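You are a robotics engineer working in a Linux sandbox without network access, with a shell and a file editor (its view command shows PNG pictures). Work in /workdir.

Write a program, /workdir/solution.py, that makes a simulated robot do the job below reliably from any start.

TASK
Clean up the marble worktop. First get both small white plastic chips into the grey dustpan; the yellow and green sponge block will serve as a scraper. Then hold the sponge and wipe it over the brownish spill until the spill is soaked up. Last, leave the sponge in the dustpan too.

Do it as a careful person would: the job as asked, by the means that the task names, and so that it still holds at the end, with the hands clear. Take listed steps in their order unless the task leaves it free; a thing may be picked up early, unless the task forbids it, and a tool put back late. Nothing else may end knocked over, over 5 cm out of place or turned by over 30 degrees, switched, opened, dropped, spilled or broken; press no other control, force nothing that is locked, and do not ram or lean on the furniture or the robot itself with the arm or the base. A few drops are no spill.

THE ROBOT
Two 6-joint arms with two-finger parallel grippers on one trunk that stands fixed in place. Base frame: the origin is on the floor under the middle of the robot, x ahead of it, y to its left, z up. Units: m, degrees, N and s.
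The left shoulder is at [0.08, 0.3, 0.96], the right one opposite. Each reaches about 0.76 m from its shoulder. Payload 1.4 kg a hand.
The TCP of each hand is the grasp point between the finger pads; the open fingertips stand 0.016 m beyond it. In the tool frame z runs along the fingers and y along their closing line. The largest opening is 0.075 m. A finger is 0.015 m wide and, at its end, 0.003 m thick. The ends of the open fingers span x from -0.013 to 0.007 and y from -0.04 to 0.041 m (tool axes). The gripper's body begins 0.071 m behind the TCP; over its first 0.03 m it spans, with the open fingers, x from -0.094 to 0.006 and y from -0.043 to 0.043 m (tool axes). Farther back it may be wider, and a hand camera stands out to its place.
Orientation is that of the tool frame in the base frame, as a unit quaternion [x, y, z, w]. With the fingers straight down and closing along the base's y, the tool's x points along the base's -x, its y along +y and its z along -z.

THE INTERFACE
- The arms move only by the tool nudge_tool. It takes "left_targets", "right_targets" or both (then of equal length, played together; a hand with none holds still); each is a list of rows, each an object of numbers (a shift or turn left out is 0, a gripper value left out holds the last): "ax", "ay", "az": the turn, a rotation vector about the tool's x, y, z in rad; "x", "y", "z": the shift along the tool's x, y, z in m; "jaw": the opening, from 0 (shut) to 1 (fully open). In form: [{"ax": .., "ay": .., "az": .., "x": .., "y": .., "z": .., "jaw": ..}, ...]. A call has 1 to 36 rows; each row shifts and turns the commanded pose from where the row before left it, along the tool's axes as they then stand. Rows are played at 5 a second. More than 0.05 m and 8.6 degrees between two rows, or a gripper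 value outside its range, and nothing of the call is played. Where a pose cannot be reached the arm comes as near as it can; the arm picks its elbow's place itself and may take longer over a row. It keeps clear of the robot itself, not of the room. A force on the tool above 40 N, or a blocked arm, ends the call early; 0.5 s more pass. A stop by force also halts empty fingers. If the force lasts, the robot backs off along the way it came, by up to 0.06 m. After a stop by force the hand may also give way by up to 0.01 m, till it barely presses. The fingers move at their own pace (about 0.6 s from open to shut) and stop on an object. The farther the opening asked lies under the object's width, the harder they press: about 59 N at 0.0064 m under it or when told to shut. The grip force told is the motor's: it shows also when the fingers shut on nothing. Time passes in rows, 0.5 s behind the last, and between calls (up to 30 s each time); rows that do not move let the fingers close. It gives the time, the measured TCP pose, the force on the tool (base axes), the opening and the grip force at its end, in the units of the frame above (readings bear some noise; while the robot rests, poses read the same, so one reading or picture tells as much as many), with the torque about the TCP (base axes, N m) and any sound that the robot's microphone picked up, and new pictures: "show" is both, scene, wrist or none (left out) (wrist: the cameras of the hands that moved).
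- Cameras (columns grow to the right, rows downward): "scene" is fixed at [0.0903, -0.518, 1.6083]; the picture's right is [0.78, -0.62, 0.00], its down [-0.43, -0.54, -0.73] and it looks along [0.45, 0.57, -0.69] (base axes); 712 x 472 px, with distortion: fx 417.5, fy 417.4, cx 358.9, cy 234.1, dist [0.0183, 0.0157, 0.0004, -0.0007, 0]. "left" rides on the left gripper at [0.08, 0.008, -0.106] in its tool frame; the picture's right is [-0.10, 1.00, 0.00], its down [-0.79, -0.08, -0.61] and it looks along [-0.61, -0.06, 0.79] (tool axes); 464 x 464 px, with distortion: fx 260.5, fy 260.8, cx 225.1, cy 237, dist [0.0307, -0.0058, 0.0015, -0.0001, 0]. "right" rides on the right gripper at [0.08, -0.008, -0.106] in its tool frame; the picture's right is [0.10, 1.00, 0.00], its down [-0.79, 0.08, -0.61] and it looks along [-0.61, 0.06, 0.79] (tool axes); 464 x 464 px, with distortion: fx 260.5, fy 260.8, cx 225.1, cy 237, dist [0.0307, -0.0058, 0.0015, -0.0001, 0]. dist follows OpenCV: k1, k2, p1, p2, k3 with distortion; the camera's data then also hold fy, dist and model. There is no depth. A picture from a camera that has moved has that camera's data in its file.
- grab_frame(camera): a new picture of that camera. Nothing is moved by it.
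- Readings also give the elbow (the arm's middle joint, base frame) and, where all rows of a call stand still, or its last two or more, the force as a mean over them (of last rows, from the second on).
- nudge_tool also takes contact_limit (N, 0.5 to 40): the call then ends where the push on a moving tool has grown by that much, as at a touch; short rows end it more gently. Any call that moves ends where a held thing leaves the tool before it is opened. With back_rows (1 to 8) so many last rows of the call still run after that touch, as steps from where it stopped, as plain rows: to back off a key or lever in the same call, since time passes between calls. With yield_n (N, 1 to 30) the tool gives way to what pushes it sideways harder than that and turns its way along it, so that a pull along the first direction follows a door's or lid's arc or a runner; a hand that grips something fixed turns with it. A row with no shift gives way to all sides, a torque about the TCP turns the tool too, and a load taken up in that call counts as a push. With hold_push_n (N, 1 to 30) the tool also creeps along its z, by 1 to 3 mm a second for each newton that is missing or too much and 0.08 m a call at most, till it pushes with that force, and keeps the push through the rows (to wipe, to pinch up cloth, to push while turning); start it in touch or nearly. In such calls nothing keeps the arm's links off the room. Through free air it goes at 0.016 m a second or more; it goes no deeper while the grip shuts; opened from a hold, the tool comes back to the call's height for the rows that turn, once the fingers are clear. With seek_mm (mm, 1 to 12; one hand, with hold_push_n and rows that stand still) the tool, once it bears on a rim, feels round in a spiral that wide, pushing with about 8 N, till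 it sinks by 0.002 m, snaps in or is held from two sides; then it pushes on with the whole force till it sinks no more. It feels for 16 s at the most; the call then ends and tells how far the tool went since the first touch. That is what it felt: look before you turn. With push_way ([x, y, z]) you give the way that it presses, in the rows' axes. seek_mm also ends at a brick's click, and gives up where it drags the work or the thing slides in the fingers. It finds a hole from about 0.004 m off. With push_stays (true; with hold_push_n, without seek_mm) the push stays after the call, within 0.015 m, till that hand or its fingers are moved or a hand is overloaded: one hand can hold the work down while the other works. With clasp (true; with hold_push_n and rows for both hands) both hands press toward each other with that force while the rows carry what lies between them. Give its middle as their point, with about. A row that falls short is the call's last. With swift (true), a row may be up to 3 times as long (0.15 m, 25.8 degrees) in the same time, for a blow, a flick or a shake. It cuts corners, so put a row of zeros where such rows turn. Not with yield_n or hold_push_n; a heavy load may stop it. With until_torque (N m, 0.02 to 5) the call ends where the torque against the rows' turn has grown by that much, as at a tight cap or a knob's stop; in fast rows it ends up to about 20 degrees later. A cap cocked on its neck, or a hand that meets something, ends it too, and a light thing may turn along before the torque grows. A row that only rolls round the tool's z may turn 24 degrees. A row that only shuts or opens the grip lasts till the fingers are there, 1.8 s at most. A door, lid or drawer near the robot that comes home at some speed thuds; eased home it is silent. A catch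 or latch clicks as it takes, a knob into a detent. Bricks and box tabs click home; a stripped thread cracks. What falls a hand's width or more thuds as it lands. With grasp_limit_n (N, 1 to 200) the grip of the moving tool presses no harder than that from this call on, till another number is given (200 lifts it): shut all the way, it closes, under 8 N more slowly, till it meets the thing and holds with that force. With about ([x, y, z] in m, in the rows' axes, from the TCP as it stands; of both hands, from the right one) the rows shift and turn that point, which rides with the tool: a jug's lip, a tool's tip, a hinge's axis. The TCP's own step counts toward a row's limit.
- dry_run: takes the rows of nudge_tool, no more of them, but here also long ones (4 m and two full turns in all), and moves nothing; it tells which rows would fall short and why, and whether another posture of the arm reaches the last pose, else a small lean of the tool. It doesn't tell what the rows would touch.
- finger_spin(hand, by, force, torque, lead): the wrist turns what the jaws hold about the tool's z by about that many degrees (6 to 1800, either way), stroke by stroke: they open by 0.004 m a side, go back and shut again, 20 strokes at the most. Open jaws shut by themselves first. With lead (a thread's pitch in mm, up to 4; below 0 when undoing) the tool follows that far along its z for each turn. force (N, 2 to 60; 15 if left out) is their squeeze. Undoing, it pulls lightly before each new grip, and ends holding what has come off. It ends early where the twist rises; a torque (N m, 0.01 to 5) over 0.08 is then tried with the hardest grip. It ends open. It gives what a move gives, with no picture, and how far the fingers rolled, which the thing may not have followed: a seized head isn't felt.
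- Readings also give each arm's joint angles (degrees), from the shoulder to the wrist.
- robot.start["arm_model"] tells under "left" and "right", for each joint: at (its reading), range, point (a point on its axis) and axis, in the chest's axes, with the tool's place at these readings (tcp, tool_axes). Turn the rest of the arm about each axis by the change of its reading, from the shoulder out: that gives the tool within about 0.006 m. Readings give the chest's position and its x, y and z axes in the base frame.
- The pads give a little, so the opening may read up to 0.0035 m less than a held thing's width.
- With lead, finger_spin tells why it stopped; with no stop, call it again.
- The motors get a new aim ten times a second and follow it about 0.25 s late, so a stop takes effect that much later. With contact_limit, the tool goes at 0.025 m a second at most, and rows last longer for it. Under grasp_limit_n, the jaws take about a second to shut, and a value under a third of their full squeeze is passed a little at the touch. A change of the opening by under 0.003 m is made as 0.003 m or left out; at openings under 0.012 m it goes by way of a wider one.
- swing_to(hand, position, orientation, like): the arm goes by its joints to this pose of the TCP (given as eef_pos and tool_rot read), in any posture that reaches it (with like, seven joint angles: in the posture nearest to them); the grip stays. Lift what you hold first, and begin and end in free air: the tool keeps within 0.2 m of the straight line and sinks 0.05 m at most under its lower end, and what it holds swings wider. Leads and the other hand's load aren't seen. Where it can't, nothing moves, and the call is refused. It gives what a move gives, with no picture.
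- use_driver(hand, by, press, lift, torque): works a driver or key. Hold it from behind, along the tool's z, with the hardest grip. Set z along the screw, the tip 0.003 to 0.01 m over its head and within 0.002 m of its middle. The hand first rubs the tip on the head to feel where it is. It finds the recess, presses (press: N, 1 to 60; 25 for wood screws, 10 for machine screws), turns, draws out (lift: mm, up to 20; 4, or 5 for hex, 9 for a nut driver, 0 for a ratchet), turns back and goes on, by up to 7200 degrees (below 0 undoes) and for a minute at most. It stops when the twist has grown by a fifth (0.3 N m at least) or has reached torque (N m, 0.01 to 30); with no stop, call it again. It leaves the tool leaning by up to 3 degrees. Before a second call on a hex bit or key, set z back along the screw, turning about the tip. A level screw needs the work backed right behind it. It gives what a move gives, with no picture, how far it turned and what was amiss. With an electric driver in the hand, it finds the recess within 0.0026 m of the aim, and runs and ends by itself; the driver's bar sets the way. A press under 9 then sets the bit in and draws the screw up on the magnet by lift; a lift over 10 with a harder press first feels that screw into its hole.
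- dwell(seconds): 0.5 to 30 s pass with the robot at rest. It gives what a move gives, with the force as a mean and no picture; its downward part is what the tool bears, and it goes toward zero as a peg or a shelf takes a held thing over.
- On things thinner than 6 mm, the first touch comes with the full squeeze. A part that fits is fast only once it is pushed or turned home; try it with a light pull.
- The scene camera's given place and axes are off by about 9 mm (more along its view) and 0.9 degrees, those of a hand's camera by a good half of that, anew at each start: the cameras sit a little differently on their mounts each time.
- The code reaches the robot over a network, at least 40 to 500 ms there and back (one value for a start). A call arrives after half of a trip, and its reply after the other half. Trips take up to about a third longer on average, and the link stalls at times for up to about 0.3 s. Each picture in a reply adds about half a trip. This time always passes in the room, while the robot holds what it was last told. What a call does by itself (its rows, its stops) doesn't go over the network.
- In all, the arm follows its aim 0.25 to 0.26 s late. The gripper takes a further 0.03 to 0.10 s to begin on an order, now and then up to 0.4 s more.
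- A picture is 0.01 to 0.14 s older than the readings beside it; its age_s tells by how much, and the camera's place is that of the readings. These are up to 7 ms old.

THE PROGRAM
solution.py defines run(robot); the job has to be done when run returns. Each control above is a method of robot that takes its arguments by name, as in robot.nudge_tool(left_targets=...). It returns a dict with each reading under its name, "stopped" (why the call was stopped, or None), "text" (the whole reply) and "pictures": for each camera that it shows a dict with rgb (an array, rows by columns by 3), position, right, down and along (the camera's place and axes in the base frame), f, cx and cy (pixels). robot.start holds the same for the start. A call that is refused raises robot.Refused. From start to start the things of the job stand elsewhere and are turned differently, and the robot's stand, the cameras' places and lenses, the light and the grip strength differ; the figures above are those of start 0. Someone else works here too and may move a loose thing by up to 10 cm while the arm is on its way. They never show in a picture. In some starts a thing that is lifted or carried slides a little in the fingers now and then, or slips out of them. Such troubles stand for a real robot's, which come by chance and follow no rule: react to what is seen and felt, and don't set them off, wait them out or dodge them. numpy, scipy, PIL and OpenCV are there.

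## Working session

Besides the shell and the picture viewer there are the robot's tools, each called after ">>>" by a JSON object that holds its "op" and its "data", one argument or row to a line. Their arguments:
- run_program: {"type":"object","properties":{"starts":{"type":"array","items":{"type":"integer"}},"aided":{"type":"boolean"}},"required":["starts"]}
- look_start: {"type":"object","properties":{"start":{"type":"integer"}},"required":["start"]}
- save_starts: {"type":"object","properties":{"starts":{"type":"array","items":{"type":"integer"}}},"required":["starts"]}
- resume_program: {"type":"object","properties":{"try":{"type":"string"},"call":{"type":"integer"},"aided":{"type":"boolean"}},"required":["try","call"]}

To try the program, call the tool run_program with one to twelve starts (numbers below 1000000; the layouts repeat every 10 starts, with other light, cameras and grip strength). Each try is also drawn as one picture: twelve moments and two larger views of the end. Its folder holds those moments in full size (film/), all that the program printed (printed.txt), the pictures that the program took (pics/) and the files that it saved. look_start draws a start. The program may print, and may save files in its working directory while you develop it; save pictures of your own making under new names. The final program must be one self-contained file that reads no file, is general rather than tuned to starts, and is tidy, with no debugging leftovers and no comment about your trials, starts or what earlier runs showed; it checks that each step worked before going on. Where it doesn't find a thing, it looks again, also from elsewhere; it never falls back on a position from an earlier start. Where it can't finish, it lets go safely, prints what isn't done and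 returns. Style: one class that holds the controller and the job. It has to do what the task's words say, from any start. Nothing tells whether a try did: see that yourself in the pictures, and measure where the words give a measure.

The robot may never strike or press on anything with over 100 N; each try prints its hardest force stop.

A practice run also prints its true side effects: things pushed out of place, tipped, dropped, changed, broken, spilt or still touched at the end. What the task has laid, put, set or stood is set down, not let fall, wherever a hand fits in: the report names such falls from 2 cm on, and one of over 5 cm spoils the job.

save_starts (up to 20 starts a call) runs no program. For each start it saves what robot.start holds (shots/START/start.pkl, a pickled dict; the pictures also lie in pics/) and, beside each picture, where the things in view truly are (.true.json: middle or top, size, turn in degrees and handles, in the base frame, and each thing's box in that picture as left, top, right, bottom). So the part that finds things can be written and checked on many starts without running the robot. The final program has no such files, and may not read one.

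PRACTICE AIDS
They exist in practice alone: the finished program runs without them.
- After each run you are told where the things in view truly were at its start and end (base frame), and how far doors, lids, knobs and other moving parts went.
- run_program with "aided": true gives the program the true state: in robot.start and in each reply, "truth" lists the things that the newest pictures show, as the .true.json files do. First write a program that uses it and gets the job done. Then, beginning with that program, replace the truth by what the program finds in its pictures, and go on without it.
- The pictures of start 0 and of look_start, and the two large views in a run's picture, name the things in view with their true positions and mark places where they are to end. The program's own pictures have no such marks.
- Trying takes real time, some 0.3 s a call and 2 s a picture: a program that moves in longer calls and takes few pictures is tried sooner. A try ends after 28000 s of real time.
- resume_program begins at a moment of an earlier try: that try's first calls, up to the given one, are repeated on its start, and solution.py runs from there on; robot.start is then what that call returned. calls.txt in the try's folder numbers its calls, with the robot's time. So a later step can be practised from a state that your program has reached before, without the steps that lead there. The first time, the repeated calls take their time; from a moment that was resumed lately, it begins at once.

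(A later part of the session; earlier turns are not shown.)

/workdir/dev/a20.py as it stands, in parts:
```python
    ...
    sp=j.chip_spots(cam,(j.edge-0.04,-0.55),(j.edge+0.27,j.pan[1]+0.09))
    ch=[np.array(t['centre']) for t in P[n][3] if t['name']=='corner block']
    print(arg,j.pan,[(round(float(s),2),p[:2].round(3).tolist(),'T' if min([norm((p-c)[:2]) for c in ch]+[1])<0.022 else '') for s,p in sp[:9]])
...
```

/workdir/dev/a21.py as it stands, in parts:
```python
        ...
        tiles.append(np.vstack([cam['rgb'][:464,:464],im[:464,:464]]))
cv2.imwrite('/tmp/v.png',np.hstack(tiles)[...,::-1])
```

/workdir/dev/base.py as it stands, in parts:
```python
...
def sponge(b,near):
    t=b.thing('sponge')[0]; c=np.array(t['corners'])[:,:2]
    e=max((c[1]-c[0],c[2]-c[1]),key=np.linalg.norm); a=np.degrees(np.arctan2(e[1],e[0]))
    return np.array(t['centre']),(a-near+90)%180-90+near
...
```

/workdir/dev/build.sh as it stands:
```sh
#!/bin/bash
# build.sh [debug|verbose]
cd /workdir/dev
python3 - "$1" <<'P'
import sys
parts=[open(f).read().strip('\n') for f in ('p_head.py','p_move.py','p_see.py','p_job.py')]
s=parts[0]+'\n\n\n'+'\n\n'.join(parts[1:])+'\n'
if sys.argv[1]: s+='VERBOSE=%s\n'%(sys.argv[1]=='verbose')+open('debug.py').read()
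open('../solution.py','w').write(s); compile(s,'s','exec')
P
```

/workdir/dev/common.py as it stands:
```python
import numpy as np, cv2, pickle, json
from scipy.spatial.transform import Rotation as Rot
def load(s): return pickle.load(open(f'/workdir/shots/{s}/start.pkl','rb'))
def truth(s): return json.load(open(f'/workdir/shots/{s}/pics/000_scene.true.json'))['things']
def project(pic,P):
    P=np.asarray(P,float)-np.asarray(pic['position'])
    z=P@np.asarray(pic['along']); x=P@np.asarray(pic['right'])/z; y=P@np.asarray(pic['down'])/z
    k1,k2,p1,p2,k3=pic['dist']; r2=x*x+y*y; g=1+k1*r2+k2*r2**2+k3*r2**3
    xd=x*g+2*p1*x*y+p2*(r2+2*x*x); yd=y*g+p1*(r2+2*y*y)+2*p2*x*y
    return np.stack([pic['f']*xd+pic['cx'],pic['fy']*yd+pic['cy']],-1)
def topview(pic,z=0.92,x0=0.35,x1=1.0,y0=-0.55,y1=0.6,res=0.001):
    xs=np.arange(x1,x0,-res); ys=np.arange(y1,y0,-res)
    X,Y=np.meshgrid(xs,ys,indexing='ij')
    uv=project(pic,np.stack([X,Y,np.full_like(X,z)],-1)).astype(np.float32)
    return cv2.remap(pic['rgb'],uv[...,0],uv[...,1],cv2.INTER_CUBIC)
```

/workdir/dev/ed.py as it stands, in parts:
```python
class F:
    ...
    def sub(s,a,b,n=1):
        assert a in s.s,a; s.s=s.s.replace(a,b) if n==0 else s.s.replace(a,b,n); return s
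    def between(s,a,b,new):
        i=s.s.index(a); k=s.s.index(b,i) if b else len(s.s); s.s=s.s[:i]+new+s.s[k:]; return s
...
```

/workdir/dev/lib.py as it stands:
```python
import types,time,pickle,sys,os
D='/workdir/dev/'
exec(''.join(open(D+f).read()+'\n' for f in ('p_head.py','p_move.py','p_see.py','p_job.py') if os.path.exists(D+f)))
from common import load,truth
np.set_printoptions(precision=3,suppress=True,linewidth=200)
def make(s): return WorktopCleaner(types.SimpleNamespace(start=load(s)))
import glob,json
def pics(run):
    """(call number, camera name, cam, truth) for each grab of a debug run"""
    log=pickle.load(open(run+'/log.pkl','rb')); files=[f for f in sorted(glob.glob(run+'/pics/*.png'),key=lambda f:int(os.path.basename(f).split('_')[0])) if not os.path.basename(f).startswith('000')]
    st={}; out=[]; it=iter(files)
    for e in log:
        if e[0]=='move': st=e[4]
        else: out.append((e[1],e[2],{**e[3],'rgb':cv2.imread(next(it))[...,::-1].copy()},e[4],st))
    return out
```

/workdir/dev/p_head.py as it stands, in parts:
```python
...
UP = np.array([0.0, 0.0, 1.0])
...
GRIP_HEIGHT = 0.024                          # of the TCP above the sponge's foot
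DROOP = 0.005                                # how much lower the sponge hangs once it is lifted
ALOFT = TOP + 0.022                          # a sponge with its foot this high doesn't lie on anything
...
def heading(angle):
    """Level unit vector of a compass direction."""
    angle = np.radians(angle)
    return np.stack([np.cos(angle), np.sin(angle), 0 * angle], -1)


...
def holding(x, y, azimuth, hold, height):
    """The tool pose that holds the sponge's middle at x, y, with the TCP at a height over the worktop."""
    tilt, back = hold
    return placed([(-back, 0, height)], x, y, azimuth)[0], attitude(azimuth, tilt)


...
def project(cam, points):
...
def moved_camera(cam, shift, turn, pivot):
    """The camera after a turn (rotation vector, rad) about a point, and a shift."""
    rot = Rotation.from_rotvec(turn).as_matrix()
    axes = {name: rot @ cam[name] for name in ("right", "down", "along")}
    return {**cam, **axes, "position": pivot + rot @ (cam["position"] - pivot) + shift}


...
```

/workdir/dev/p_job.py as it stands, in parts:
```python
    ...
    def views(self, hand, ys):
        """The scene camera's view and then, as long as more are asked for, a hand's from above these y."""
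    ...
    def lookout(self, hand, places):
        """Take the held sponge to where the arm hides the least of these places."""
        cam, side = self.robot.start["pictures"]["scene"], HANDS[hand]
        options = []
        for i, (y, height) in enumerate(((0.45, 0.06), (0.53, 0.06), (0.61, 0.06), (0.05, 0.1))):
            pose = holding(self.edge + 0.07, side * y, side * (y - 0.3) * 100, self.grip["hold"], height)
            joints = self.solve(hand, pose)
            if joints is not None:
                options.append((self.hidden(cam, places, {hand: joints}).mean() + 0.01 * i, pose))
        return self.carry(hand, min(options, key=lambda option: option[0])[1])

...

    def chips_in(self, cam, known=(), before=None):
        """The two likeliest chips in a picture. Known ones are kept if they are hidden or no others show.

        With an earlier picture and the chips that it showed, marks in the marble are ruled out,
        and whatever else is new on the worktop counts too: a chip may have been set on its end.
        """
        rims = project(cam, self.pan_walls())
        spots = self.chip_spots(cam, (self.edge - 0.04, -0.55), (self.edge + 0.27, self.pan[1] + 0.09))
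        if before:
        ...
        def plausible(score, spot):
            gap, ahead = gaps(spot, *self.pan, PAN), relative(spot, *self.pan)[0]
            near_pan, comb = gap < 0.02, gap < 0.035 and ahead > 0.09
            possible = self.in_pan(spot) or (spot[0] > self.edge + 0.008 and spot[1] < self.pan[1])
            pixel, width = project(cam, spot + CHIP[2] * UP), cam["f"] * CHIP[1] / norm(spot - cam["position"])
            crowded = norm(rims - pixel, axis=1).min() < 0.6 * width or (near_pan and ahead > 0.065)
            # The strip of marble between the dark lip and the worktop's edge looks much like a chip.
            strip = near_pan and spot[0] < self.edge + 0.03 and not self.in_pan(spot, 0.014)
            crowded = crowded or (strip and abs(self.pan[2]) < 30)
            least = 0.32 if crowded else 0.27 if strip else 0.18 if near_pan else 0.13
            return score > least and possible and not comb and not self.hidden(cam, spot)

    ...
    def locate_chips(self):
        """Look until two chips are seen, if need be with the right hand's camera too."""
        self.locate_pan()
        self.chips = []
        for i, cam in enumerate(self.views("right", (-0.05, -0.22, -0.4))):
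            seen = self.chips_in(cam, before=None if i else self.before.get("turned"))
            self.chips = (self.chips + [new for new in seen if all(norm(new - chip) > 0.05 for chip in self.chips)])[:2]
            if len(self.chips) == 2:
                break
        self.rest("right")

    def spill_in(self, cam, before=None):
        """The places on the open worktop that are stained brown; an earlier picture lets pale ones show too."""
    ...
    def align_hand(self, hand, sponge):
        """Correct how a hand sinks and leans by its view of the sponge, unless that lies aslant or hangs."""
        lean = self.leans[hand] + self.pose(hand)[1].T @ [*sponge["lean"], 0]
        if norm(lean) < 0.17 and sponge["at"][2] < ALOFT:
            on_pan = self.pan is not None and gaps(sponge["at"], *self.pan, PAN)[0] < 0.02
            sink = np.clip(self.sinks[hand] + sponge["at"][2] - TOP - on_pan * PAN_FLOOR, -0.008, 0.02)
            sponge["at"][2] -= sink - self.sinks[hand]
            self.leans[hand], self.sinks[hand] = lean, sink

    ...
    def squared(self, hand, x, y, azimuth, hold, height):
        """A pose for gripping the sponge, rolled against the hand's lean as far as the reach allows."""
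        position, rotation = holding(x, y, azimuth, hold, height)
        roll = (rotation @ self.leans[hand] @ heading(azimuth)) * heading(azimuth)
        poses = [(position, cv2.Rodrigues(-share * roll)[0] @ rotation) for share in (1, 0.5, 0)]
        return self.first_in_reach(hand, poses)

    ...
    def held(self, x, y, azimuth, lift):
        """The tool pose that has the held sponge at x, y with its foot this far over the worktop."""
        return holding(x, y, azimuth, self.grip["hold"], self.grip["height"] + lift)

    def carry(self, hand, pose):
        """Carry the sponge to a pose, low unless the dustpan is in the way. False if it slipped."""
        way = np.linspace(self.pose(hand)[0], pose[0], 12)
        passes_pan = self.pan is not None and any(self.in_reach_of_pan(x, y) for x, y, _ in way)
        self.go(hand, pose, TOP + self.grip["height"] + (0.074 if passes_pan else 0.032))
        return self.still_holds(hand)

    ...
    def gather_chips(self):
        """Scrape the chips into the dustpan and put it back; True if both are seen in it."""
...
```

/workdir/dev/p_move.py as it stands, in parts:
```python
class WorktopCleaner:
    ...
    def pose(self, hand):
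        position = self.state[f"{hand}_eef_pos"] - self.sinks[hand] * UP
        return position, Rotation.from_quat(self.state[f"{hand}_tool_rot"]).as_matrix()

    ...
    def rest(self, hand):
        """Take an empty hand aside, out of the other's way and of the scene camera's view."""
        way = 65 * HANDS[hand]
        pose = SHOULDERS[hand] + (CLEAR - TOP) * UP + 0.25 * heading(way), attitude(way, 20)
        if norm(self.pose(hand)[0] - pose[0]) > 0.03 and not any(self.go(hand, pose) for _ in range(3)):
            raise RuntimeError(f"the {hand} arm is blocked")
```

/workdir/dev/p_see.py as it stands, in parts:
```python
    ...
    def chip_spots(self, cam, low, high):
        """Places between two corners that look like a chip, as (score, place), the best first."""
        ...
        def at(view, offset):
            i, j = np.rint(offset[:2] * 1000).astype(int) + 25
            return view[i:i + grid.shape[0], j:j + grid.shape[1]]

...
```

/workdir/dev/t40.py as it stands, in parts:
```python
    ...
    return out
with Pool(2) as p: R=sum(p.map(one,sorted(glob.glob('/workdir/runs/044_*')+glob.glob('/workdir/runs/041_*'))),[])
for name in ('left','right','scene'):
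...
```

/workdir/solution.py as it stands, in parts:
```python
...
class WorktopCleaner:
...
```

```bash
cd /workdir/dev && grep -n -E "corner|chips_in|scrape_once|take_sponge|lay_sponge|move_pan|hold_pan|find_pan" ../runs/045_start101/dbg.txt | cut -c1-160 | head -70
```

```text
7:    TRUE corner [0.636, -0.285, 0.928] 59.0 0 [0.92, 0.936]
9:    TRUE corner [0.546, -0.377, 0.928] 39.0 0 [0.92, 0.936]
32:[29] find_pan -> [ 0.622 -0.062 -0.25 ]  
33:[30] chips_in -> ([ 0.64  -0.286  0.92 ], [ 0.551 -0.38   0.92 ])  
35:[32 41s] lay_sponge left 0.5668 0.45 10
36: [32 41s] take_sponge left ((36, 0.012), (42, 0.012), (30, 0.012), (45, 0.012))
61:[51 64s] move_pan 
64: [54] find_pan -> [ 0.622 -0.062 -0.25 ]  
70: [57] find_pan -> [ 0.622 -0.062 -0.25 ]  
86: [71] find_pan -> [ 0.576 -0.059 28.344]  
92: [74] find_pan -> [ 0.576 -0.059 28.344]  
108: [88] find_pan -> [ 0.582 -0.023 76.75 ]  
112:[89] find_pan -> [ 0.583 -0.024 76.75 ]  
113:[90] chips_in -> ([ 0.64  -0.286  0.92 ], [ 0.551 -0.38   0.92 ])  
115:[91 131s] lay_sponge left 0.5268 -0.12 -30
116: [91 131s] take_sponge left ((45, 0.026))
154:[123] find_pan -> [ 0.586 -0.02  77.25 ]  
155:[124 180s] take_sponge right ((42, 0.012), (45, 0.012), (45, 0.026), (45, 0.037))
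176:    TRUE corner [0.637, -0.287, 0.928] 67.0 0 [0.92, 0.936]
177:    TRUE corner [0.53, -0.474, 0.928] -2.0 0 [0.92, 0.936]
178:[140] find_pan -> [ 0.586 -0.02  77.25 ]  
179:[140] chips_in -> ([ 0.642 -0.284  0.92 ], [ 0.551 -0.38   0.92 ])  
180:[140 200s] scrape_once [ 0.551 -0.38   0.92 ] <(23, 3)>
181: [140 200s] hold_pan
215:     TRUE corner [0.533, -0.483, 0.928] 1.0 0 [0.92, 0.936]
216: [169] find_pan -> [ 0.587 -0.02  77.25 ]  
217: [169] chips_in -> ([ 0.642 -0.285  0.92 ])  
218:[169 249s] scrape_once [ 0.642 -0.285  0.92 ] <(23, 3)>
219: [169 249s] hold_pan
247:     TRUE corner [0.582, -0.04, 0.932] -2.0 1 [0.924, 0.941]
249: [193] find_pan -> [ 0.598 -0.011 82.   ]  
250: [193] chips_in -> ([ 0.583 -0.038  0.92 ])  
252:[193 293s] lay_sponge right 0.5268 -0.105 -30
267:[204 310s] lay_sponge left 0.5668 0.45 10
268: [204 310s] take_sponge left ((36, 0.012), (42, 0.012), (30, 0.012), (45, 0.012))
281:  [215 331s] lay_sponge right 0.5268 -0.105 -30
282:   [215 331s] take_sponge right ((36, 0.012), (42, 0.012), (30, 0.012), (45, 0.012))
358:[278] find_pan -> [ 0.598 -0.011 81.75 ]  
359:[279] chips_in -> ([ 0.583 -0.036  0.92 ])  
362:[282] chips_in -> ([ 0.632 -0.041  0.92 ])  
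364:[284] chips_in -> ([ 0.596 -0.062  0.92 ], [ 0.763 -0.094  0.92 ])  
366:[285 422s] move_pan 
367: [286] find_pan -> [ 0.598 -0.011 81.75 ]  
373: [289] find_pan -> [ 0.598 -0.011 81.75 ]  
388:     TRUE corner [0.566, -0.042, 0.932] -7.0 1 [0.924, 0.941]
390: [303] find_pan -> [ 0.584 -0.013 77.25 ]  
394:[304] find_pan -> [ 0.584 -0.014 77.25 ]  
395:[305] chips_in -> ([ 0.567 -0.038  0.92 ])  
398:[308] chips_in -> ([ 0.612 -0.042  0.92 ])  
400:[310] chips_in -> ([ 0.576 -0.065  0.92 ], [ 0.736 -0.093  0.92 ])  
403:[311 472s] lay_sponge left 0.5268 -0.105 -30
404: [311 472s] take_sponge left ((45, 0.026))
451:[351] find_pan -> [ 0.585 -0.015 77.25 ]  
452:[352 524s] take_sponge right ((42, 0.012), (45, 0.012), (45, 0.026), (45, 0.037))
472:[368] find_pan -> [ 0.585 -0.015 77.25 ]  
473:[368] chips_in -> ([ 0.569 -0.04   0.92 ], [ 0.736 -0.093  0.92 ])  
475:[368 545s] lay_sponge right 0.5285 -0.105 -30
491:[380 565s] lay_sponge left 0.5685 0.45 10
492: [380 565s] take_sponge left ((36, 0.012), (42, 0.012), (30, 0.012), (45, 0.012))
530:[412] find_pan -> [ 0.585 -0.015 77.25 ]  
531:[413] chips_in -> ([ 0.568 -0.04   0.92 ])  
534:[416] chips_in -> ([ 0.614 -0.044  0.92 ])  
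536:[418] chips_in -> ([ 0.577 -0.066  0.92 ], [ 0.749 -0.082  0.92 ])  
538:[419 620s] move_pan 
539: [420] find_pan -> [ 0.585 -0.015 77.25 ]  
543:[421] find_pan -> [ 0.585 -0.015 77.25 ]  
544:[422] chips_in -> ([ 0.569 -0.04   0.92 ])  
547:[425] chips_in -> ([ 0.612 -0.042  0.92 ])  
549:[427] chips_in -> ([ 0.577 -0.065  0.92 ], [ 0.745 -0.082  0.92 ])  
552:[428 636s] lay_sponge left 0.5285 -0.105 -30
```

```bash
cd /workdir/dev && cat > a23.py <<'E'
from lib import *
run='/workdir/runs/'+sys.argv[1]; calls=list(map(int,sys.argv[2:]))
P={p[0]:p for p in pics(run)}
tiles=[]
for n in calls:
    _,name,cam,tr,st=P[n]; im=cam['rgb'].copy()
    for t in tr or []:
        if t['name']=='corner block': cv2.circle(im,tuple(project(cam,t['centre']).astype(int).tolist()),16,(255,0,255),1)
    cv2.putText(im,str(n),(5,20),0,0.7,(255,255,0),2)
    T=np.zeros((472,712,3),np.uint8); T[:im.shape[0],:im.shape[1]]=im[:472,:712]; tiles.append(T)
if len(tiles)%2: tiles.append(tiles[0]*0)
cv2.imwrite('/tmp/v.png',np.vstack([np.hstack(tiles[i:i+2]) for i in range(0,len(tiles),2)])[...,::-1])
E
python3 a23.py 045_start101 123 140 169 279 282 284; sed -n 155,180p ../runs/045_start101/dbg.txt | cut -c1-140
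```

```text
[124 180s] take_sponge right ((42, 0.012), (45, 0.012), (45, 0.026), (45, 0.037))
 [125] r True at [ 0.514 -0.106  1.026] err [-1. -1.  0.] rot [-0.4 -0.2 -0. ] F [-1.8, -1.6, -0.9] w 0.0746
 [126] r True at [ 0.527 -0.099  1.003] err [-1.  0.  3.] rot [-0.3 -0.2  0.2] F [5.0, 3.9, 3.1] w 0.0746
 [127] r True at [ 0.529 -0.098  0.995] err [ 1.  1. -0.] rot [0.1 0.1 0. ] F [6.3, 5.1, 3.4] w 0.0746
 [128] sight_sponge -> {at=[ 0.537 -0.109  0.929], yaw=149.1, lean=[-0.202  0.086], standing=False, whole=True, misfit=0.002646, doubt=0.004
 [128 188s] grip_sponge right -30.87 (42, 0.012)
  [129] r True at [ 0.528 -0.102  0.964] err [  1.   1. -15.] rot [ 1.2  0.6 -1.2] F [9.7, 8.3, 3.6] w 0.0746
  [130] r True at [ 0.527 -0.104  0.982] err [ 0. -1.  3.] rot [-0.2 -0.3  0.2] F [3.3, 3.2, 1.3] w 0.0746
  [131] r True at [ 0.527 -0.103  0.981] err [-0. -1.  2.] rot [-0.2 -0.3  0.2] F [1.5, 1.8, 0.7] w 0.0746
      TRUE sponge [0.536, -0.112, 0.94]   0.96
  [132] sight_sponge -> {at=[ 0.536 -0.11   0.928], yaw=-29.91, lean=[-0.199  0.09 ], standing=False, whole=True, misfit=0.002928, doubt=0.0
  [133] r True at [ 0.527 -0.103  0.952] err [1. 0. 0.] rot [0.4 0.1 0. ] F [8.2, 6.3, 2.3] w 0.0746
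  [134] jaws -> 0.0368  
  [135] r True at [ 0.526 -0.104  0.996] err [-1. -1.  7.] rot [-0.5 -0.4  0.6] F [-6.7, -5.2, -3.6] w 0.0365
      TRUE sponge [0.533, -0.119, 0.981]   1.005
  [136] holds_sponge -> True 6.7 
[136 197s] lookout right <(12, 3)>
 [137] r True at [ 0.557 -0.446  0.972] err [  2.   1. -12.] rot [0.5 1.8 0.1] F [9.3, -1.8, 2.4] w 0.0365
 [138] r True at [ 0.555 -0.447  0.981] err [-0. -0.  1.] rot [ 0.2 -0.2 -0.2] F [7.6, -1.8, 1.8] w 0.0365
     TRUE sponge [0.563, -0.444, 0.96]   0.985
 [139] holds_sponge -> True 7.3 
    TRUE corner [0.637, -0.287, 0.928] 67.0 0 [0.92, 0.936]
    TRUE corner [0.53, -0.474, 0.928] -2.0 0 [0.92, 0.936]
[140] find_pan -> [ 0.586 -0.02  77.25 ]  
[140] chips_in -> ([ 0.642 -0.284  0.92 ], [ 0.551 -0.38   0.92 ])  
[140 200s] scrape_once [ 0.551 -0.38   0.92 ] <(23, 3)>
```

View /tmp/v.png

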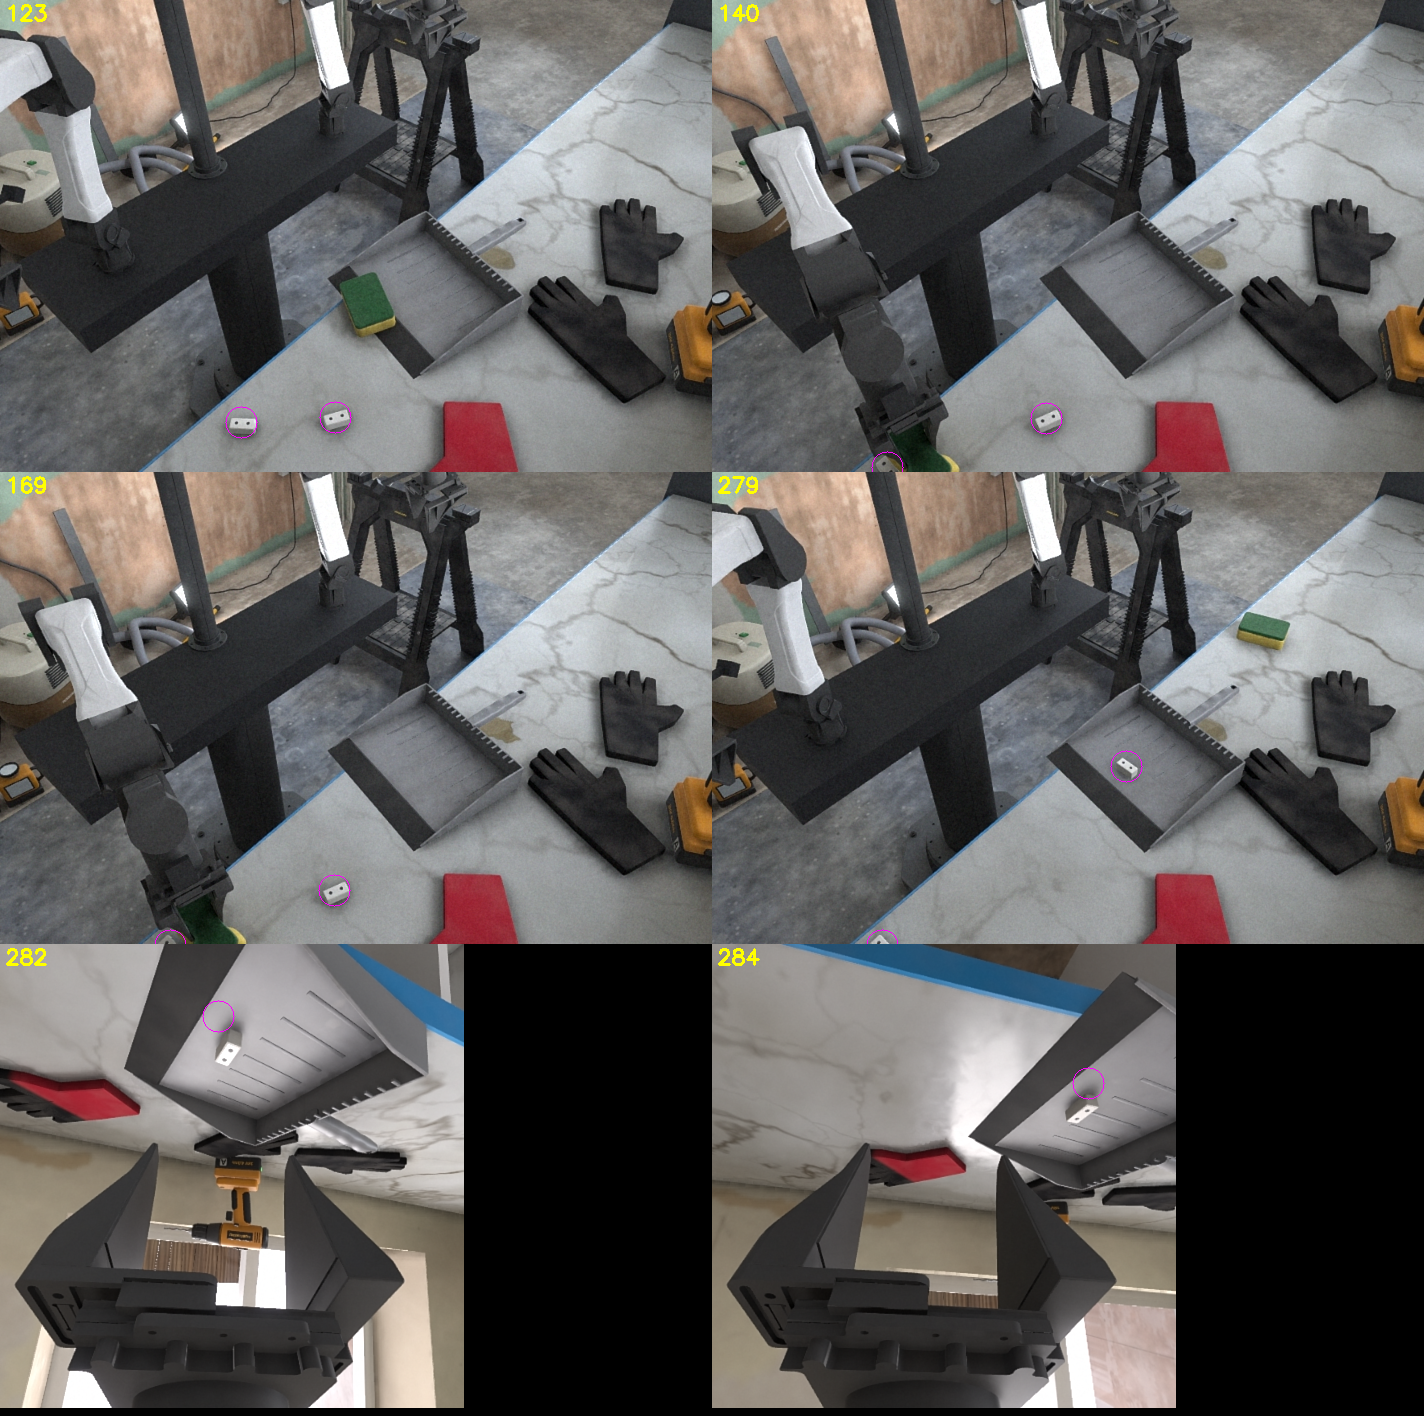

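```bash
cd /workdir/dev && cat > a24.py <<'E'
from lib import *
import re
for run in sorted(sum((glob.glob(f'/workdir/runs/{k}_*') for k in sys.argv[1:]),[])):
    t=open(run+'/dbg.txt').read()
    pre=t.split('] scrape_once')[0]
    n=len(re.findall('TRUE corner',pre))
    feet=[2*float(m.group(1))-float(m.group(2)) for m in re.finditer(r'lookout right.*\n(?:.*r (?:True|False) at.*\n)+ +TRUE sponge \[[^,]*, [^,]*, ([^\]]*)\] +([0-9.]+)',t)]
    lows=[float(m.group(1)) for m in re.finditer(r'lookout right.*\n(?:.*\n){0,2}?.*r True at \[ *\S+ +-0\.[456]\S* +([0-9.]+)',t)]
    print(run[-12:],'moved' if n>2 else '     ',np.array(feet),np.array(lows))
E
python3 a24.py 041 044 045
```

```text
41_start1001 moved [0.928 0.933 0.932] [0.976 0.98  0.979]
41_start1008       [0.949 0.946 0.946] [0.979 0.977 1.021]
41_start1009       [0.959 0.948 0.952] [0.984 0.974 0.979]
41_start1018       [0.951 0.949 0.941] [0.982 0.98  0.973]
/041_start63       [0.955 0.943 0.949] [0.985 0.976 0.981]
/041_start64       [0.951 0.95  0.95 ] [1.019 0.984 0.984]
/041_start65       [0.941 0.946 0.944] [0.977 0.983 0.975]
/041_start66       [0.957 0.956 0.954] [0.983 0.977 0.984]
/041_start67       [0.952 0.944 0.947] [0.982 0.976 0.977]
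/041_start70       [0.942 0.946 0.943] [0.981 0.983 0.977]
/041_start88       [0.946 0.946 0.946] [0.987 0.986 1.025]
/041_start98       [0.949 0.942] [0.98  0.975]
044_start108       [] []
044_start109       [0.957 0.944] [0.985 0.976]
/044_start72       [0.947 0.947 0.947] [0.977 0.976 0.977]
/044_start73       [0.953 0.938 0.946] [0.986 0.972 0.978]
/044_start74       [0.948 0.948 0.949] [1.021 0.978 0.98 ]
/044_start75       [0.951 0.942 0.944] [0.987 0.978 0.978]
/044_start76       [0.957 0.953 0.957] [0.98  0.975 0.98 ]
/044_start77       [0.956 0.941 0.945] [0.985 0.972 0.974]
/044_start80       [0.946 0.948 0.94 ] [0.98  0.982 0.976]
/044_start82       [0.954 0.946 0.954] [0.982 0.974 0.981]
/044_start83       [0.952 0.942 0.949] [0.981 0.972 0.979]
/044_start85       [0.947 0.949 0.939] [0.982 0.983 0.973]
045_start101 moved [0.935 0.937 0.934 0.939 0.941] [0.972 0.982 0.971 0.976 0.975]
045_start108       [0.947 0.947 0.946] [0.978 0.979 0.975]
045_start110       [0.944 0.943 0.945] [0.987 0.984 0.978]
045_start111       [0.988 0.968 0.983] []
045_start118       [0.947 0.946] [0.981 0.98 ]
045_start119       [0.964 0.95  0.959] [0.987 0.975 0.982]
045_start128       [0.95  0.946] [0.98 0.98]
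045_start129       [0.956 0.946] [1.032 0.974]
/045_start84       [0.948 0.95  0.95 ] [1.019 0.978 0.98 ]
/045_start86       [0.957 0.96  0.949] [0.98  0.983 0.974]
/045_start87 moved [0.944 0.943] [0.975 0.975 0.974]
/045_start94       [0.945 0.948 0.947] [1.024 0.983 0.979]
```

```bash
cd /workdir/dev && cat > a25.py <<'E'
from lib import *
import re
for run in sorted(glob.glob('/workdir/runs/0[34]*_start*')):
    if not os.path.exists(run+'/snaps.pkl'): continue
    t=open(run+'/dbg.txt').read()
    ns={int(n) for n in re.findall(r'\[(\d+)\] chips_in',t)}
    log=pickle.load(open(run+'/log.pkl','rb'))
    if not any(e[0]=='pic' and e[1] in ns and e[2]=='right' for e in log): continue
    snaps=pickle.load(open(run+'/snaps.pkl','rb')); last=None
    if not any(snaps.values()): continue
    for n,name,cam,tr,st in pics(run):
        if name=='scene': last=tr
        if n in ns and name=='right':
            k=min((k for k,v in snaps.items() if v),key=lambda k:abs(k-n))
            j=make(int(re.search(r'start(\d+)',run).group(1))%60); j.__dict__.update(pickle.loads(snaps[k])); j.state.update(st)
            j.pan=np.array(re.findall(r'find_pan -> \[([^\]]*)\]',t.split(f'[{n}] chips_in')[0])[-1].split(),float)
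            p,R=j.pose(name); sunk=j.sinks[name]*UP
            c=moved_camera(cam,R@j.mounts[name]-sunk,R@j.leans[name],p+sunk)
            ch=[np.array(x['centre']) for x in last or [] if x['name']=='corner block']
            sp=j.chip_spots(c,(j.edge-0.04,-0.55),(j.edge+0.27,j.pan[1]+0.09))
            got=j.chips_in(c)
            print(run[-12:],n,[(round(float(s),2),'d%.2f'%norm(q-c['position']),'e%.0f'%(1000*min([norm((q-x)[:2]) for x in ch]+[1])),'G'*any(norm(q-g)<1e-4 for g in got)) for s,q in sp[:4]])
E
python3 a25.py | tr -d "'" | head -60
```

```text
/040_start53 208 [(0.42, d0.37, e21, G), (0.34, d0.36, e9, G), (0.19, d0.33, e114, ), (0.06, d0.45, e163, )]
/040_start53 210 [(0.5, d0.44, e9, G), (0.34, d0.43, e6, G), (0.19, d0.49, e162, ), (0.19, d0.37, e133, )]
/040_start53 212 []
/040_start59 206 [(0.27, d0.33, e19, G), (0.14, d0.31, e22, ), (0.09, d0.35, e173, ), (0.07, d0.45, e194, )]
/040_start59 208 [(0.45, d0.38, e11, G), (0.1, d0.37, e127, ), (0.07, d0.46, e153, )]
/040_start59 210 []
/040_start68 192 [(0.5, d0.38, e25, G), (0.24, d0.35, e149, G), (0.07, d0.48, e197, )]
/040_start68 194 [(0.22, d0.41, e149, G), (0.12, d0.51, e208, ), (0.07, d0.49, e150, )]
/040_start68 196 []
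/040_start88 186 [(0.44, d0.35, e56, G), (0.28, d0.44, e209, G), (0.12, d0.41, e84, ), (0.08, d0.29, e75, )]
/040_start88 233 [(0.45, d0.35, e55, G), (0.11, d0.42, e85, ), (0.05, d0.40, e91, )]
044_start109 98 [(0.25, d0.37, e13, G), (0.16, d0.43, e219, ), (0.11, d0.42, e189, ), (0.06, d0.41, e165, )]
044_start109 100 [(0.48, d0.37, e23, G), (0.41, d0.34, e20, G), (0.24, d0.44, e168, )]
045_start101 282 [(0.39, d0.34, e50, G)]
045_start101 284 [(0.5, d0.35, e26, G), (0.27, d0.47, e189, G), (0.2, d0.45, e180, ), (0.11, d0.27, e126, )]
045_start101 308 [(0.43, d0.32, e46, G)]
045_start101 310 [(0.49, d0.34, e25, G), (0.28, d0.45, e177, G), (0.27, d0.48, e200, ), (0.25, d0.47, e192, )]
045_start101 416 [(0.43, d0.32, e48, G)]
045_start101 418 [(0.5, d0.34, e26, G), (0.28, d0.46, e187, G), (0.26, d0.48, e201, ), (0.11, d0.51, e192, )]
045_start101 425 [(0.47, d0.32, e46, G)]
045_start101 427 [(0.49, d0.34, e25, G), (0.29, d0.45, e183, G), (0.27, d0.49, e203, ), (0.25, d0.48, e197, )]
045_start101 518 [(0.48, d0.33, e47, G)]
045_start101 520 [(0.5, d0.34, e26, G), (0.29, d0.46, e184, G), (0.24, d0.48, e198, ), (0.17, d0.44, e178, )]
045_start111 256 [(0.31, d0.37, e68, G), (0.12, d0.35, e49, )]
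```

```bash
cd /workdir/dev && for r in 041_start1001 045_start111 045_start87; do echo == $r; awk '/align_scene_camera right/{f=1} /scrape_once/{if(f)exit} f' ../runs/$r/dbg.txt | grep -E "sight_sponge|TRUE|grip_sponge|jaws|lookout|r True" | sed -E 's/standing.*//; s/ F \[.*//' | cut -c1-120 | tail -22; done
```

```text
== 041_start1001
 [142] r True at [ 0.525 -0.101  1.03 ] err [-2.  0.  5.] rot [-0.8 -0.2  0.2]
 [143] r True at [ 0.527 -0.101  0.989] err [  1.   0. -11.] rot [ 1.1  0.7 -1.2]
 [144] r True at [ 0.527 -0.101  0.997] err [1. 0. 2.] rot [-0.1 -0.3  0.4]
 [145] sight_sponge -> {at=[ 0.536 -0.109  0.93 ], yaw=-30.1, lean=[-0.191  0.103], 
 [145 221s] grip_sponge right -30.1 (42, 0.012)
  [146] r True at [ 0.525 -0.103  0.98 ] err [-1. -0.  1.] rot [-0.1 -0.1 -0.1]
      TRUE sponge [0.536, -0.11, 0.941]   0.961
  [147] sight_sponge -> {at=[ 0.537 -0.107  0.929], yaw=-30.02, lean=[-0.164  0.07 ], 
  [148] r True at [ 0.526 -0.101  0.986] err [-1. -0.  6.] rot [-0.7 -0.4  0.5]
  [149] r True at [ 0.527 -0.101  0.981] err [0. 0. 2.] rot [-0.2 -0.1  0.2]
      TRUE sponge [0.536, -0.11, 0.94]   0.961
  [150] sight_sponge -> {at=[ 0.536 -0.108  0.927], yaw=-30.54, lean=[-0.188  0.097], 
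  [151] r True at [ 0.526 -0.099  0.946] err [ 1.  3. -6.] rot [ 0.1  0.2 -0. ]
  [152] r True at [ 0.526 -0.1    0.947] err [ 1.  1. -5.] rot [0.1 0.2 0.1]
  [153] r True at [ 0.525 -0.102  0.951] err [-0. -1. -1.] rot [ 0.3 -0.1 -0.2]
  [154] jaws -> 0.0371  
  [155] r True at [ 0.523 -0.105  0.995] err [-2. -1.  7.] rot [-0.8 -0.5  0.6]
      TRUE sponge [0.53, -0.12, 0.981]   1.004
[156 234s] lookout right <(12, 3)>
 [157] r True at [ 0.556 -0.445  0.976] err [-1.  1. -6.] rot [ 0.6  1.2 -0.2]
     TRUE sponge [0.563, -0.443, 0.955]   0.982
    TRUE corner [0.54, -0.399, 0.928] 5.0 0 [0.92, 0.936]
== 045_start111
  [139] sight_sponge -> {at=[ 0.527 -0.115  0.926], yaw=-29.58, lean=[-0.046  0.06 ], 
  [140] r True at [ 0.519 -0.108  0.979] err [2. 1. 2.] rot [-0.6 -0.2  0.2]
  [141] sight_sponge -> {at=[ 0.527 -0.116  0.925], yaw=-29.95, lean=[-0.063  0.079], 
  [142] jaws -> 0.0751  
  [143] r True at [ 0.517 -0.109  0.994] err [-2. -1. -1.] rot [ 0.3  0.1 -0. ]
  [144] sight_sponge -> {at=[ 0.526 -0.118  0.925], yaw=-29.25, lean=[-0.063  0.078], 
 [145] r True at [ 0.515 -0.111  1.033] err [-2. -1.  8.] rot [-0.8 -0.5  0.5]
 [146] r True at [ 0.518 -0.113  1.025] err [ 2. -1. -0.] rot [0.5 0.4 0.6]
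 [147] r True at [ 0.516 -0.111  0.987] err [  0.   1. -13.] rot [ 0.8  0.8 -1. ]
 [148] r True at [ 0.516 -0.112  1.   ] err [0. 0. 5.] rot [-0.3 -0.4  0.1]
 [149] sight_sponge -> {at=[ 0.525 -0.117  0.923], yaw=151.2, lean=[-0.07   0.086], 
 [149 214s] grip_sponge right -28.83 (42, 0.012)
  [150] r True at [ 0.514 -0.11   0.974] err [-0.  1. -0.] rot [ 0.4 -0.3 -0.6]
  [151] sight_sponge -> {at=[ 0.527 -0.115  0.924], yaw=-29.12, lean=[-0.04   0.062], 
  [152] r True at [ 0.518 -0.11   0.953] err [ 1. -0.  5.] rot [-0.3 -0.2  0.6]
  [153] r True at [ 0.517 -0.109  0.948] err [0. 0. 1.] rot [-0.3 -0.2  0.4]
  [154] jaws -> 0.0368  
  [155] r True at [ 0.516 -0.111  0.98 ] err [-2. -1. -4.] rot [ 0.5  0.4 -0.3]
      TRUE sponge [0.524, -0.122, 0.968]   0.99
[156 224s] lookout right <(12, 3)>
 [157] r True at [ 0.55  -0.053  1.026] err [-0.  2.  6.] rot [-0.1 -0.6  0.2]
     TRUE sponge [0.557, -0.057, 1.01]   1.032
== 045_start87
 [135] r True at [ 0.464 -0.116  0.998] err [ 0.  3. -2.] rot [ 0.1  0.4 -0.1]
 [136] r True at [ 0.464 -0.118  0.989] err [-0.  1. -6.] rot [ 0.5  0.5 -0.4]
 [137] sight_sponge -> {at=[ 0.478 -0.119  0.92 ], yaw=163.6, lean=[ 0.003 -0.009], 
 [138] r True at [ 0.463 -0.119  1.029] err [-1. -1.  4.] rot [-0.6 -0.9  0.5]
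 [139] r True at [ 0.167 -0.531  1.028] err [ 2. -5.  3.] rot [ 0.4 -0.5 -0.3]
 [144] r True at [ 0.466 -0.113  1.03 ] err [-1.  3.  5.] rot [-0.5  0.6  0.2]
 [145] r True at [ 0.469 -0.114  0.997] err [ 2.  2. -3.] rot [0.4 0.3 0. ]
 [146] r True at [ 0.468 -0.117  0.996] err [ 0. -1.  1.] rot [ 0.1 -0.2  0.2]
 [147] sight_sponge -> {at=[ 0.479 -0.12   0.92 ], yaw=-16.49, lean=[ 0.003 -0.001], 
 [147 215s] grip_sponge right -16.49 (42, 0.012)
  [148] r True at [ 0.468 -0.116  0.973] err [0. 1. 2.] rot [-0.4 -0.5  0.1]
  [149] sight_sponge -> {at=[ 0.479 -0.12   0.919], yaw=-16.65, lean=[ 0.    -0.001], 
  [150] r True at [ 0.466 -0.117  0.951] err [-1. -1.  7.] rot [-0.3 -0.4  0.1]
  [151] r True at [ 0.467 -0.116  0.942] err [-0.  0. -2.] rot [-0.1  0.1  0.2]
  [152] jaws -> 0.0378  
  [153] r True at [ 0.468 -0.117  0.969] err [-1. -1. -9.] rot [ 0.6  0.8 -0.5]
      TRUE sponge [0.48, -0.122, 0.96]   0.979
[154 223s] lookout right <(12, 3)>
 [156] r True at [ 0.503 -0.445  0.975] err [-1.  2. -6.] rot [0.3 1.  0.1]
     TRUE sponge [0.514, -0.447, 0.964]   0.984
    TRUE corner [0.525, -0.348, 0.928] -109.0 0 [0.92, 0.936]
    TRUE sponge [0.513, -0.447, 0.964]   0.984
```

```bash
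cd /workdir/dev && python3 - <<'E'
from ed import F
with F('p_head.py') as f:
    f.sub('''DROOP = 0.005 ''','''OVER_CHIPS, OVER_PAN = 0.052, 0.074          # how high the sponge's foot is carried to pass over these
DROOP = 0.005 ''')
with F('p_job.py') as f:
    f.sub('''(0.074 if passes_pan else 0.032))''','''(OVER_PAN if passes_pan else OVER_CHIPS))''')
    f.sub('''        for i, (y, height) in enumerate(((0.45, 0.06), (0.53, 0.06), (0.61, 0.06), (0.05, 0.1))):
            pose = holding(self.edge + 0.07, side * y, side * (y - 0.3) * 100, self.grip["hold"], height)
''','''        for i, y in enumerate((0.45, 0.53, 0.61, 0.05)):
            pose = self.held(self.edge + 0.07, side * y, side * (y - 0.3) * 100, OVER_CHIPS if y > 0.3 else OVER_PAN)
''')
    f.sub('''    def chips_in(self, cam, known=(), before=None):''','''    def chips_in(self, cam, known=(), before=None, least_score=0.13):''')
    f.sub('''            least = 0.32 if crowded else 0.27 if strip else 0.18 if near_pan else 0.13
            return score > least and possible''','''            needed = max(least_score, 0.32 if crowded else 0.27 if strip else 0.18 if near_pan else 0)
            return score > needed and possible''')
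    f.between('''        self.chips = []
        for i, cam in enumerate(self.views("right"''','''        self.rest("right")

    def spill_in''','''        views = self.views("right", (-0.05, -0.22, -0.38, -0.5))
        self.chips = self.chips_in(next(views), before=self.before.get("turned"))
        for cam in views if len(self.chips) < 2 else ():
            seen = self.chips_in(cam, least_score=0.3)
            apart = [min((norm(new - chip) for chip in self.chips), default=1) for new in seen]
            if len(seen) == 2 or min(apart, default=0) > 0.08:
                self.chips = (self.chips + [seen[i] for i in np.argsort(apart)[::-1]])[:2]
            if len(self.chips) == 2:
                break
''')
    f.sub('''            sponge["at"][2] -= sink - self.sinks[hand]
''','''            sponge.update(at=sponge["at"] - (sink - self.sinks[hand]) * UP, lean=np.zeros(2))
''')
    f.sub('''        """A pose for gripping the sponge, rolled against the hand's lean as far as the reach allows."""
        position, rotation = holding(x, y, azimuth, hold, height)
        roll = (rotation @ self.leans[hand] @ heading(azimuth)) * heading(azimuth)
''','''        """A pose for gripping the sponge, rolled square to it as far as the reach allows."""
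        position, rotation = holding(x, y, azimuth, hold, height)
        lean = rotation @ self.leans[hand] + [*self.sponge["lean"], 0]
        roll = np.clip(lean @ heading(azimuth), -0.25, 0.25) * heading(azimuth)
''')
E
cat ed.py; grep -n -A16 "def locate_chips" p_job.py; ./build.sh debug
```

```text
class F:
    def __init__(s,name): s.name='/workdir/dev/'+name; s.s=open(s.name).read()
    def sub(s,a,b,n=1):
        assert a in s.s,a; s.s=s.s.replace(a,b) if n==0 else s.s.replace(a,b,n); return s
    def between(s,a,b,new):
        i=s.s.index(a); k=s.s.index(b,i) if b else len(s.s); s.s=s.s[:i]+new+s.s[k:]; return s
    def __enter__(s): return s
    def __exit__(s,t,*a):
        if t is None: open(s.name,'w').write(s.s)
121:    def locate_chips(self):
122-        """Look until two chips are seen, if need be with the right hand's camera too."""
123-        self.locate_pan()
124-        views = self.views("right", (-0.05, -0.22, -0.38, -0.5))
125-        self.chips = self.chips_in(next(views), before=self.before.get("turned"))
126-        for cam in views if len(self.chips) < 2 else ():
127-            seen = self.chips_in(cam, least_score=0.3)
128-            apart = [min((norm(new - chip) for chip in self.chips), default=1) for new in seen]
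129-            if len(seen) == 2 or min(apart, default=0) > 0.08:
130-                self.chips = (self.chips + [seen[i] for i in np.argsort(apart)[::-1]])[:2]
131-            if len(self.chips) == 2:
132-                break
133-        self.rest("right")
134-
135-    def spill_in(self, cam, before=None):
136-        """The places on the open worktop that are stained brown; an earlier picture lets pale ones show too."""
137-        tint, grid = self.brownness(cam)
```

```bash
cd /workdir/dev && cat rs.sh; cat > /tmp/body.py <<'E'
self.locate_chips()
print(self.gather_chips())
E
grep -n "^285\|^ *285" ../runs/045_start101/calls.txt | cut -c1-150
```

```text
#!/bin/bash
# rs.sh RUN CALL BODYFILE [verbose] : build a program that resumes at a snapshot
cd /workdir/dev; ./build.sh ${4:-debug}
python3 - "$1" "$2" "$3" <<'P'
import sys,pickle,base64
run,n,body=sys.argv[1],int(sys.argv[2]),sys.argv[3]
snap=pickle.load(open(f'/workdir/runs/{run}/snaps.pkl','rb'))[n]
from common import load
st=load(int(run.split('start')[1])%60)
keep={'arm_model':st['arm_model'],'scene':{k:v for k,v in st['pictures']['scene'].items() if k!='rgb'}}
s=open('../solution.py').read()
s+=f'''
import base64
_S=pickle.loads(base64.b64decode({base64.b64encode(snap)!r})); _K=pickle.loads(base64.b64decode({base64.b64encode(pickle.dumps(keep))!r}))
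_init=WorktopCleaner.__init__
def _i(self,robot):
    robot.start=dict(robot.start); robot.start['arm_model']=_K['arm_model']; robot.start['pictures']={{'scene':_K['scene']}}
    _init(self,robot); self.__dict__.update(_S); robot.n={n}
WorktopCleaner.__init__=_i
'''+open(body).read()
open('../solution.py','w').write(s)
P
285:285 421.8 s nudge_tool
```

>>> {"op": "save_starts", "data": {
  "starts": [101]
}}

```text
shots/101: start.pkl, pics/000_scene.true.json, pics/000_right.true.json, pics/000_left.true.json
```

```bash
cd /workdir/dev && sed -i "s|st=load(int(run.split('start')\[1\])%60)|import os; s0=int(run.split('start')[1]); st=load(s0 if os.path.exists(f'/workdir/shots/{s0}') else s0%60)|" rs.sh && cat > /tmp/body.py <<'E'
def _w(self):
    self.locate_chips()
    print('GATHER', self.gather_chips())
WorktopCleaner.work = _w
E
./rs.sh 045_start101 285 /tmp/body.py; tail -5 ../solution.py | cut -c1-100
```

```text
WorktopCleaner.__init__=_i
def _w(self):
    self.locate_chips()
    print('GATHER', self.gather_chips())
WorktopCleaner.work = _w
```

>>> {"op": "resume_program", "data": {
  "try": "045_start101",
  "call": 285,
  "aided": true
}}

```text
start 101: the program ran to its end; ended at 878 s after 286 calls; force stops 0; side effects: block on the floor; picture: runs/047_start101/film.png
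truly, at the start (base frame, m): corner block middle [0.636, -0.285, 0.928], turned 59.0 degrees; dustpan middle [0.678, -0.06, 0.952], turned -180.0 degrees; corner block middle [0.546, -0.377, 0.928], turned 39.0 degrees; sponge middle [0.571, 0.269, 0.936]; work glove middle [0.796, 0.323, 0.929]; work glove middle [0.83, -0.23, 0.929]
truly, at the end (base frame, m): corner block middle [0.609, -0.034, 0.932], turned -79.0 degrees; dustpan middle [0.679, -0.061, 0.952], turned -179.0 degrees; sponge middle [0.566, 0.446, 0.936]
truly, parts that move: middle near drawer runner slides from 0 (shut) to 400 (open) mm: 0 at the start, 0 to 0 on the way, 0 at the end; worktop drill trigger slides from 0 (shut) to 7 (open) mm: -0 at the start, -0 to -0 on the way, -0 at the end; worktop drill direction switch slides from -4 (shut) to 4 (open) mm: 4 at the start, 4 to 4 on the way, 4 at the end
undone 3 {'take_sponge': 3, 'lay_sponge': 3, 'scrape_once': 4, 'lift_pan_along': 3, 'wipe ': 0, 'holds_sponge -> False': 0, 'locate_sponge': 0, 'nudge_sponge': 0} !! 2 ['Not done: scrape the chips into the dustpan and put it back; wipe up the spill; leave the sponge in the dustpan.']
```

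```bash
cd /workdir/dev && grep -n -E "corner|chips_in|scrape_once|take_sponge|lay_sponge|move_pan|GATHER|!!" ../runs/047_start101/dbg.txt | cut -c1-160 | head -50
```

```text
1:    TRUE corner [0.582, -0.04, 0.932] -2.0 1 [0.924, 0.941]
3:    TRUE corner [0.533, -0.483, 0.928] 1.0 0 [0.92, 0.936]
6:[287] chips_in -> ([ 0.583 -0.036  0.92 ])  
9:[290] chips_in -> ([ 0.634 -0.042  0.92 ])  
11:[292] chips_in -> ([ 0.595 -0.063  0.92 ])  
13:[294] chips_in -> ([ 0.577 -0.532  0.92 ])  
15:[295 436s] move_pan 
37:     TRUE corner [0.566, -0.041, 0.932] -7.0 1 [0.924, 0.941]
44:[315] chips_in -> ([ 0.569 -0.038  0.92 ])  
47:[318] chips_in -> ([ 0.61  -0.042  0.92 ])  
49:[320] chips_in -> ([ 0.579 -0.065  0.92 ])  
51:[322] chips_in -> ([ 0.577 -0.532  0.92 ])  
54:[323 485s] lay_sponge left 0.5268 -0.105 -30
55: [323 485s] take_sponge left ((45, 0.026))
94:[356 531s] take_sponge right ((42, 0.012), (45, 0.012), (45, 0.026), (45, 0.037))
119:[376] chips_in -> ([ 0.568 -0.037  0.92 ], [ 0.594 -0.413  0.92 ])  
120:[376 555s] scrape_once [ 0.594 -0.413  0.92 ] <(23, 3)>
152:     TRUE corner [0.556, -0.02, 0.932] -3.0 1 [0.924, 0.94]
154:     TRUE corner [-0.9, -1.096, 0.008] 175.0 0 [0.0, 0.016]
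156: [403] chips_in -> ([ 0.557 -0.016  0.92 ], [ 0.591 -0.415  0.92 ])  
157:[403 602s] scrape_once [ 0.591 -0.415  0.92 ] <(23, 3)>
190:     TRUE corner [0.557, -0.017, 0.932] -3.0 1 [0.924, 0.94]
193: [431] chips_in -> ([ 0.558 -0.014  0.92 ], [ 0.594 -0.414  0.92 ])  
194:[431 651s] scrape_once [ 0.594 -0.414  0.92 ] <(23, 3)>
227:     TRUE corner [0.558, -0.016, 0.932] -3.0 1 [0.924, 0.94]
230: [459] chips_in -> ([ 0.56  -0.013  0.92 ], [ 0.593 -0.412  0.92 ])  
231:[459 699s] scrape_once [ 0.593 -0.412  0.92 ] <(23, 3)>
264:     TRUE corner [0.556, -0.013, 0.932] -3.0 1 [0.924, 0.94]
267: [487] chips_in -> ([ 0.557 -0.009  0.92 ], [ 0.591 -0.414  0.92 ])  
269:[487 747s] lay_sponge right 0.5285 -0.1 -30
285:[499 766s] lay_sponge left 0.5685 0.45 10
286: [499 766s] take_sponge left ((36, 0.012), (42, 0.012), (30, 0.012), (45, 0.012))
299:    !! 511 stopped in row 2 (left hand): the held thing left the tool; the commanded pose is now the measured one ["left joints allow a turn about the tool'
319:[526] chips_in -> ([ 0.557 -0.01   0.92 ])  
322:[529] chips_in -> ([ 0.595 -0.012  0.92 ])  
324:[531] chips_in -> ([ 0.561 -0.042  0.92 ])  
326:[533] chips_in -> ()  
328:[535] chips_in -> ()  
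330:[536 817s] move_pan 
349:     TRUE corner [0.572, -0.037, 0.932] -60.0 1 [0.924, 0.94]
364:   !! 566 None ["left hand out of reach, approached as far as the arm can: row 1 (row 1: the arm can't take that pose from this posture; short by 0.0 m and 
369:     TRUE corner [0.609, -0.034, 0.932] -79.0 0 [0.924, 0.94]
372:[571] chips_in -> ([ 0.611 -0.029  0.92 ])  
373:GATHER False
```

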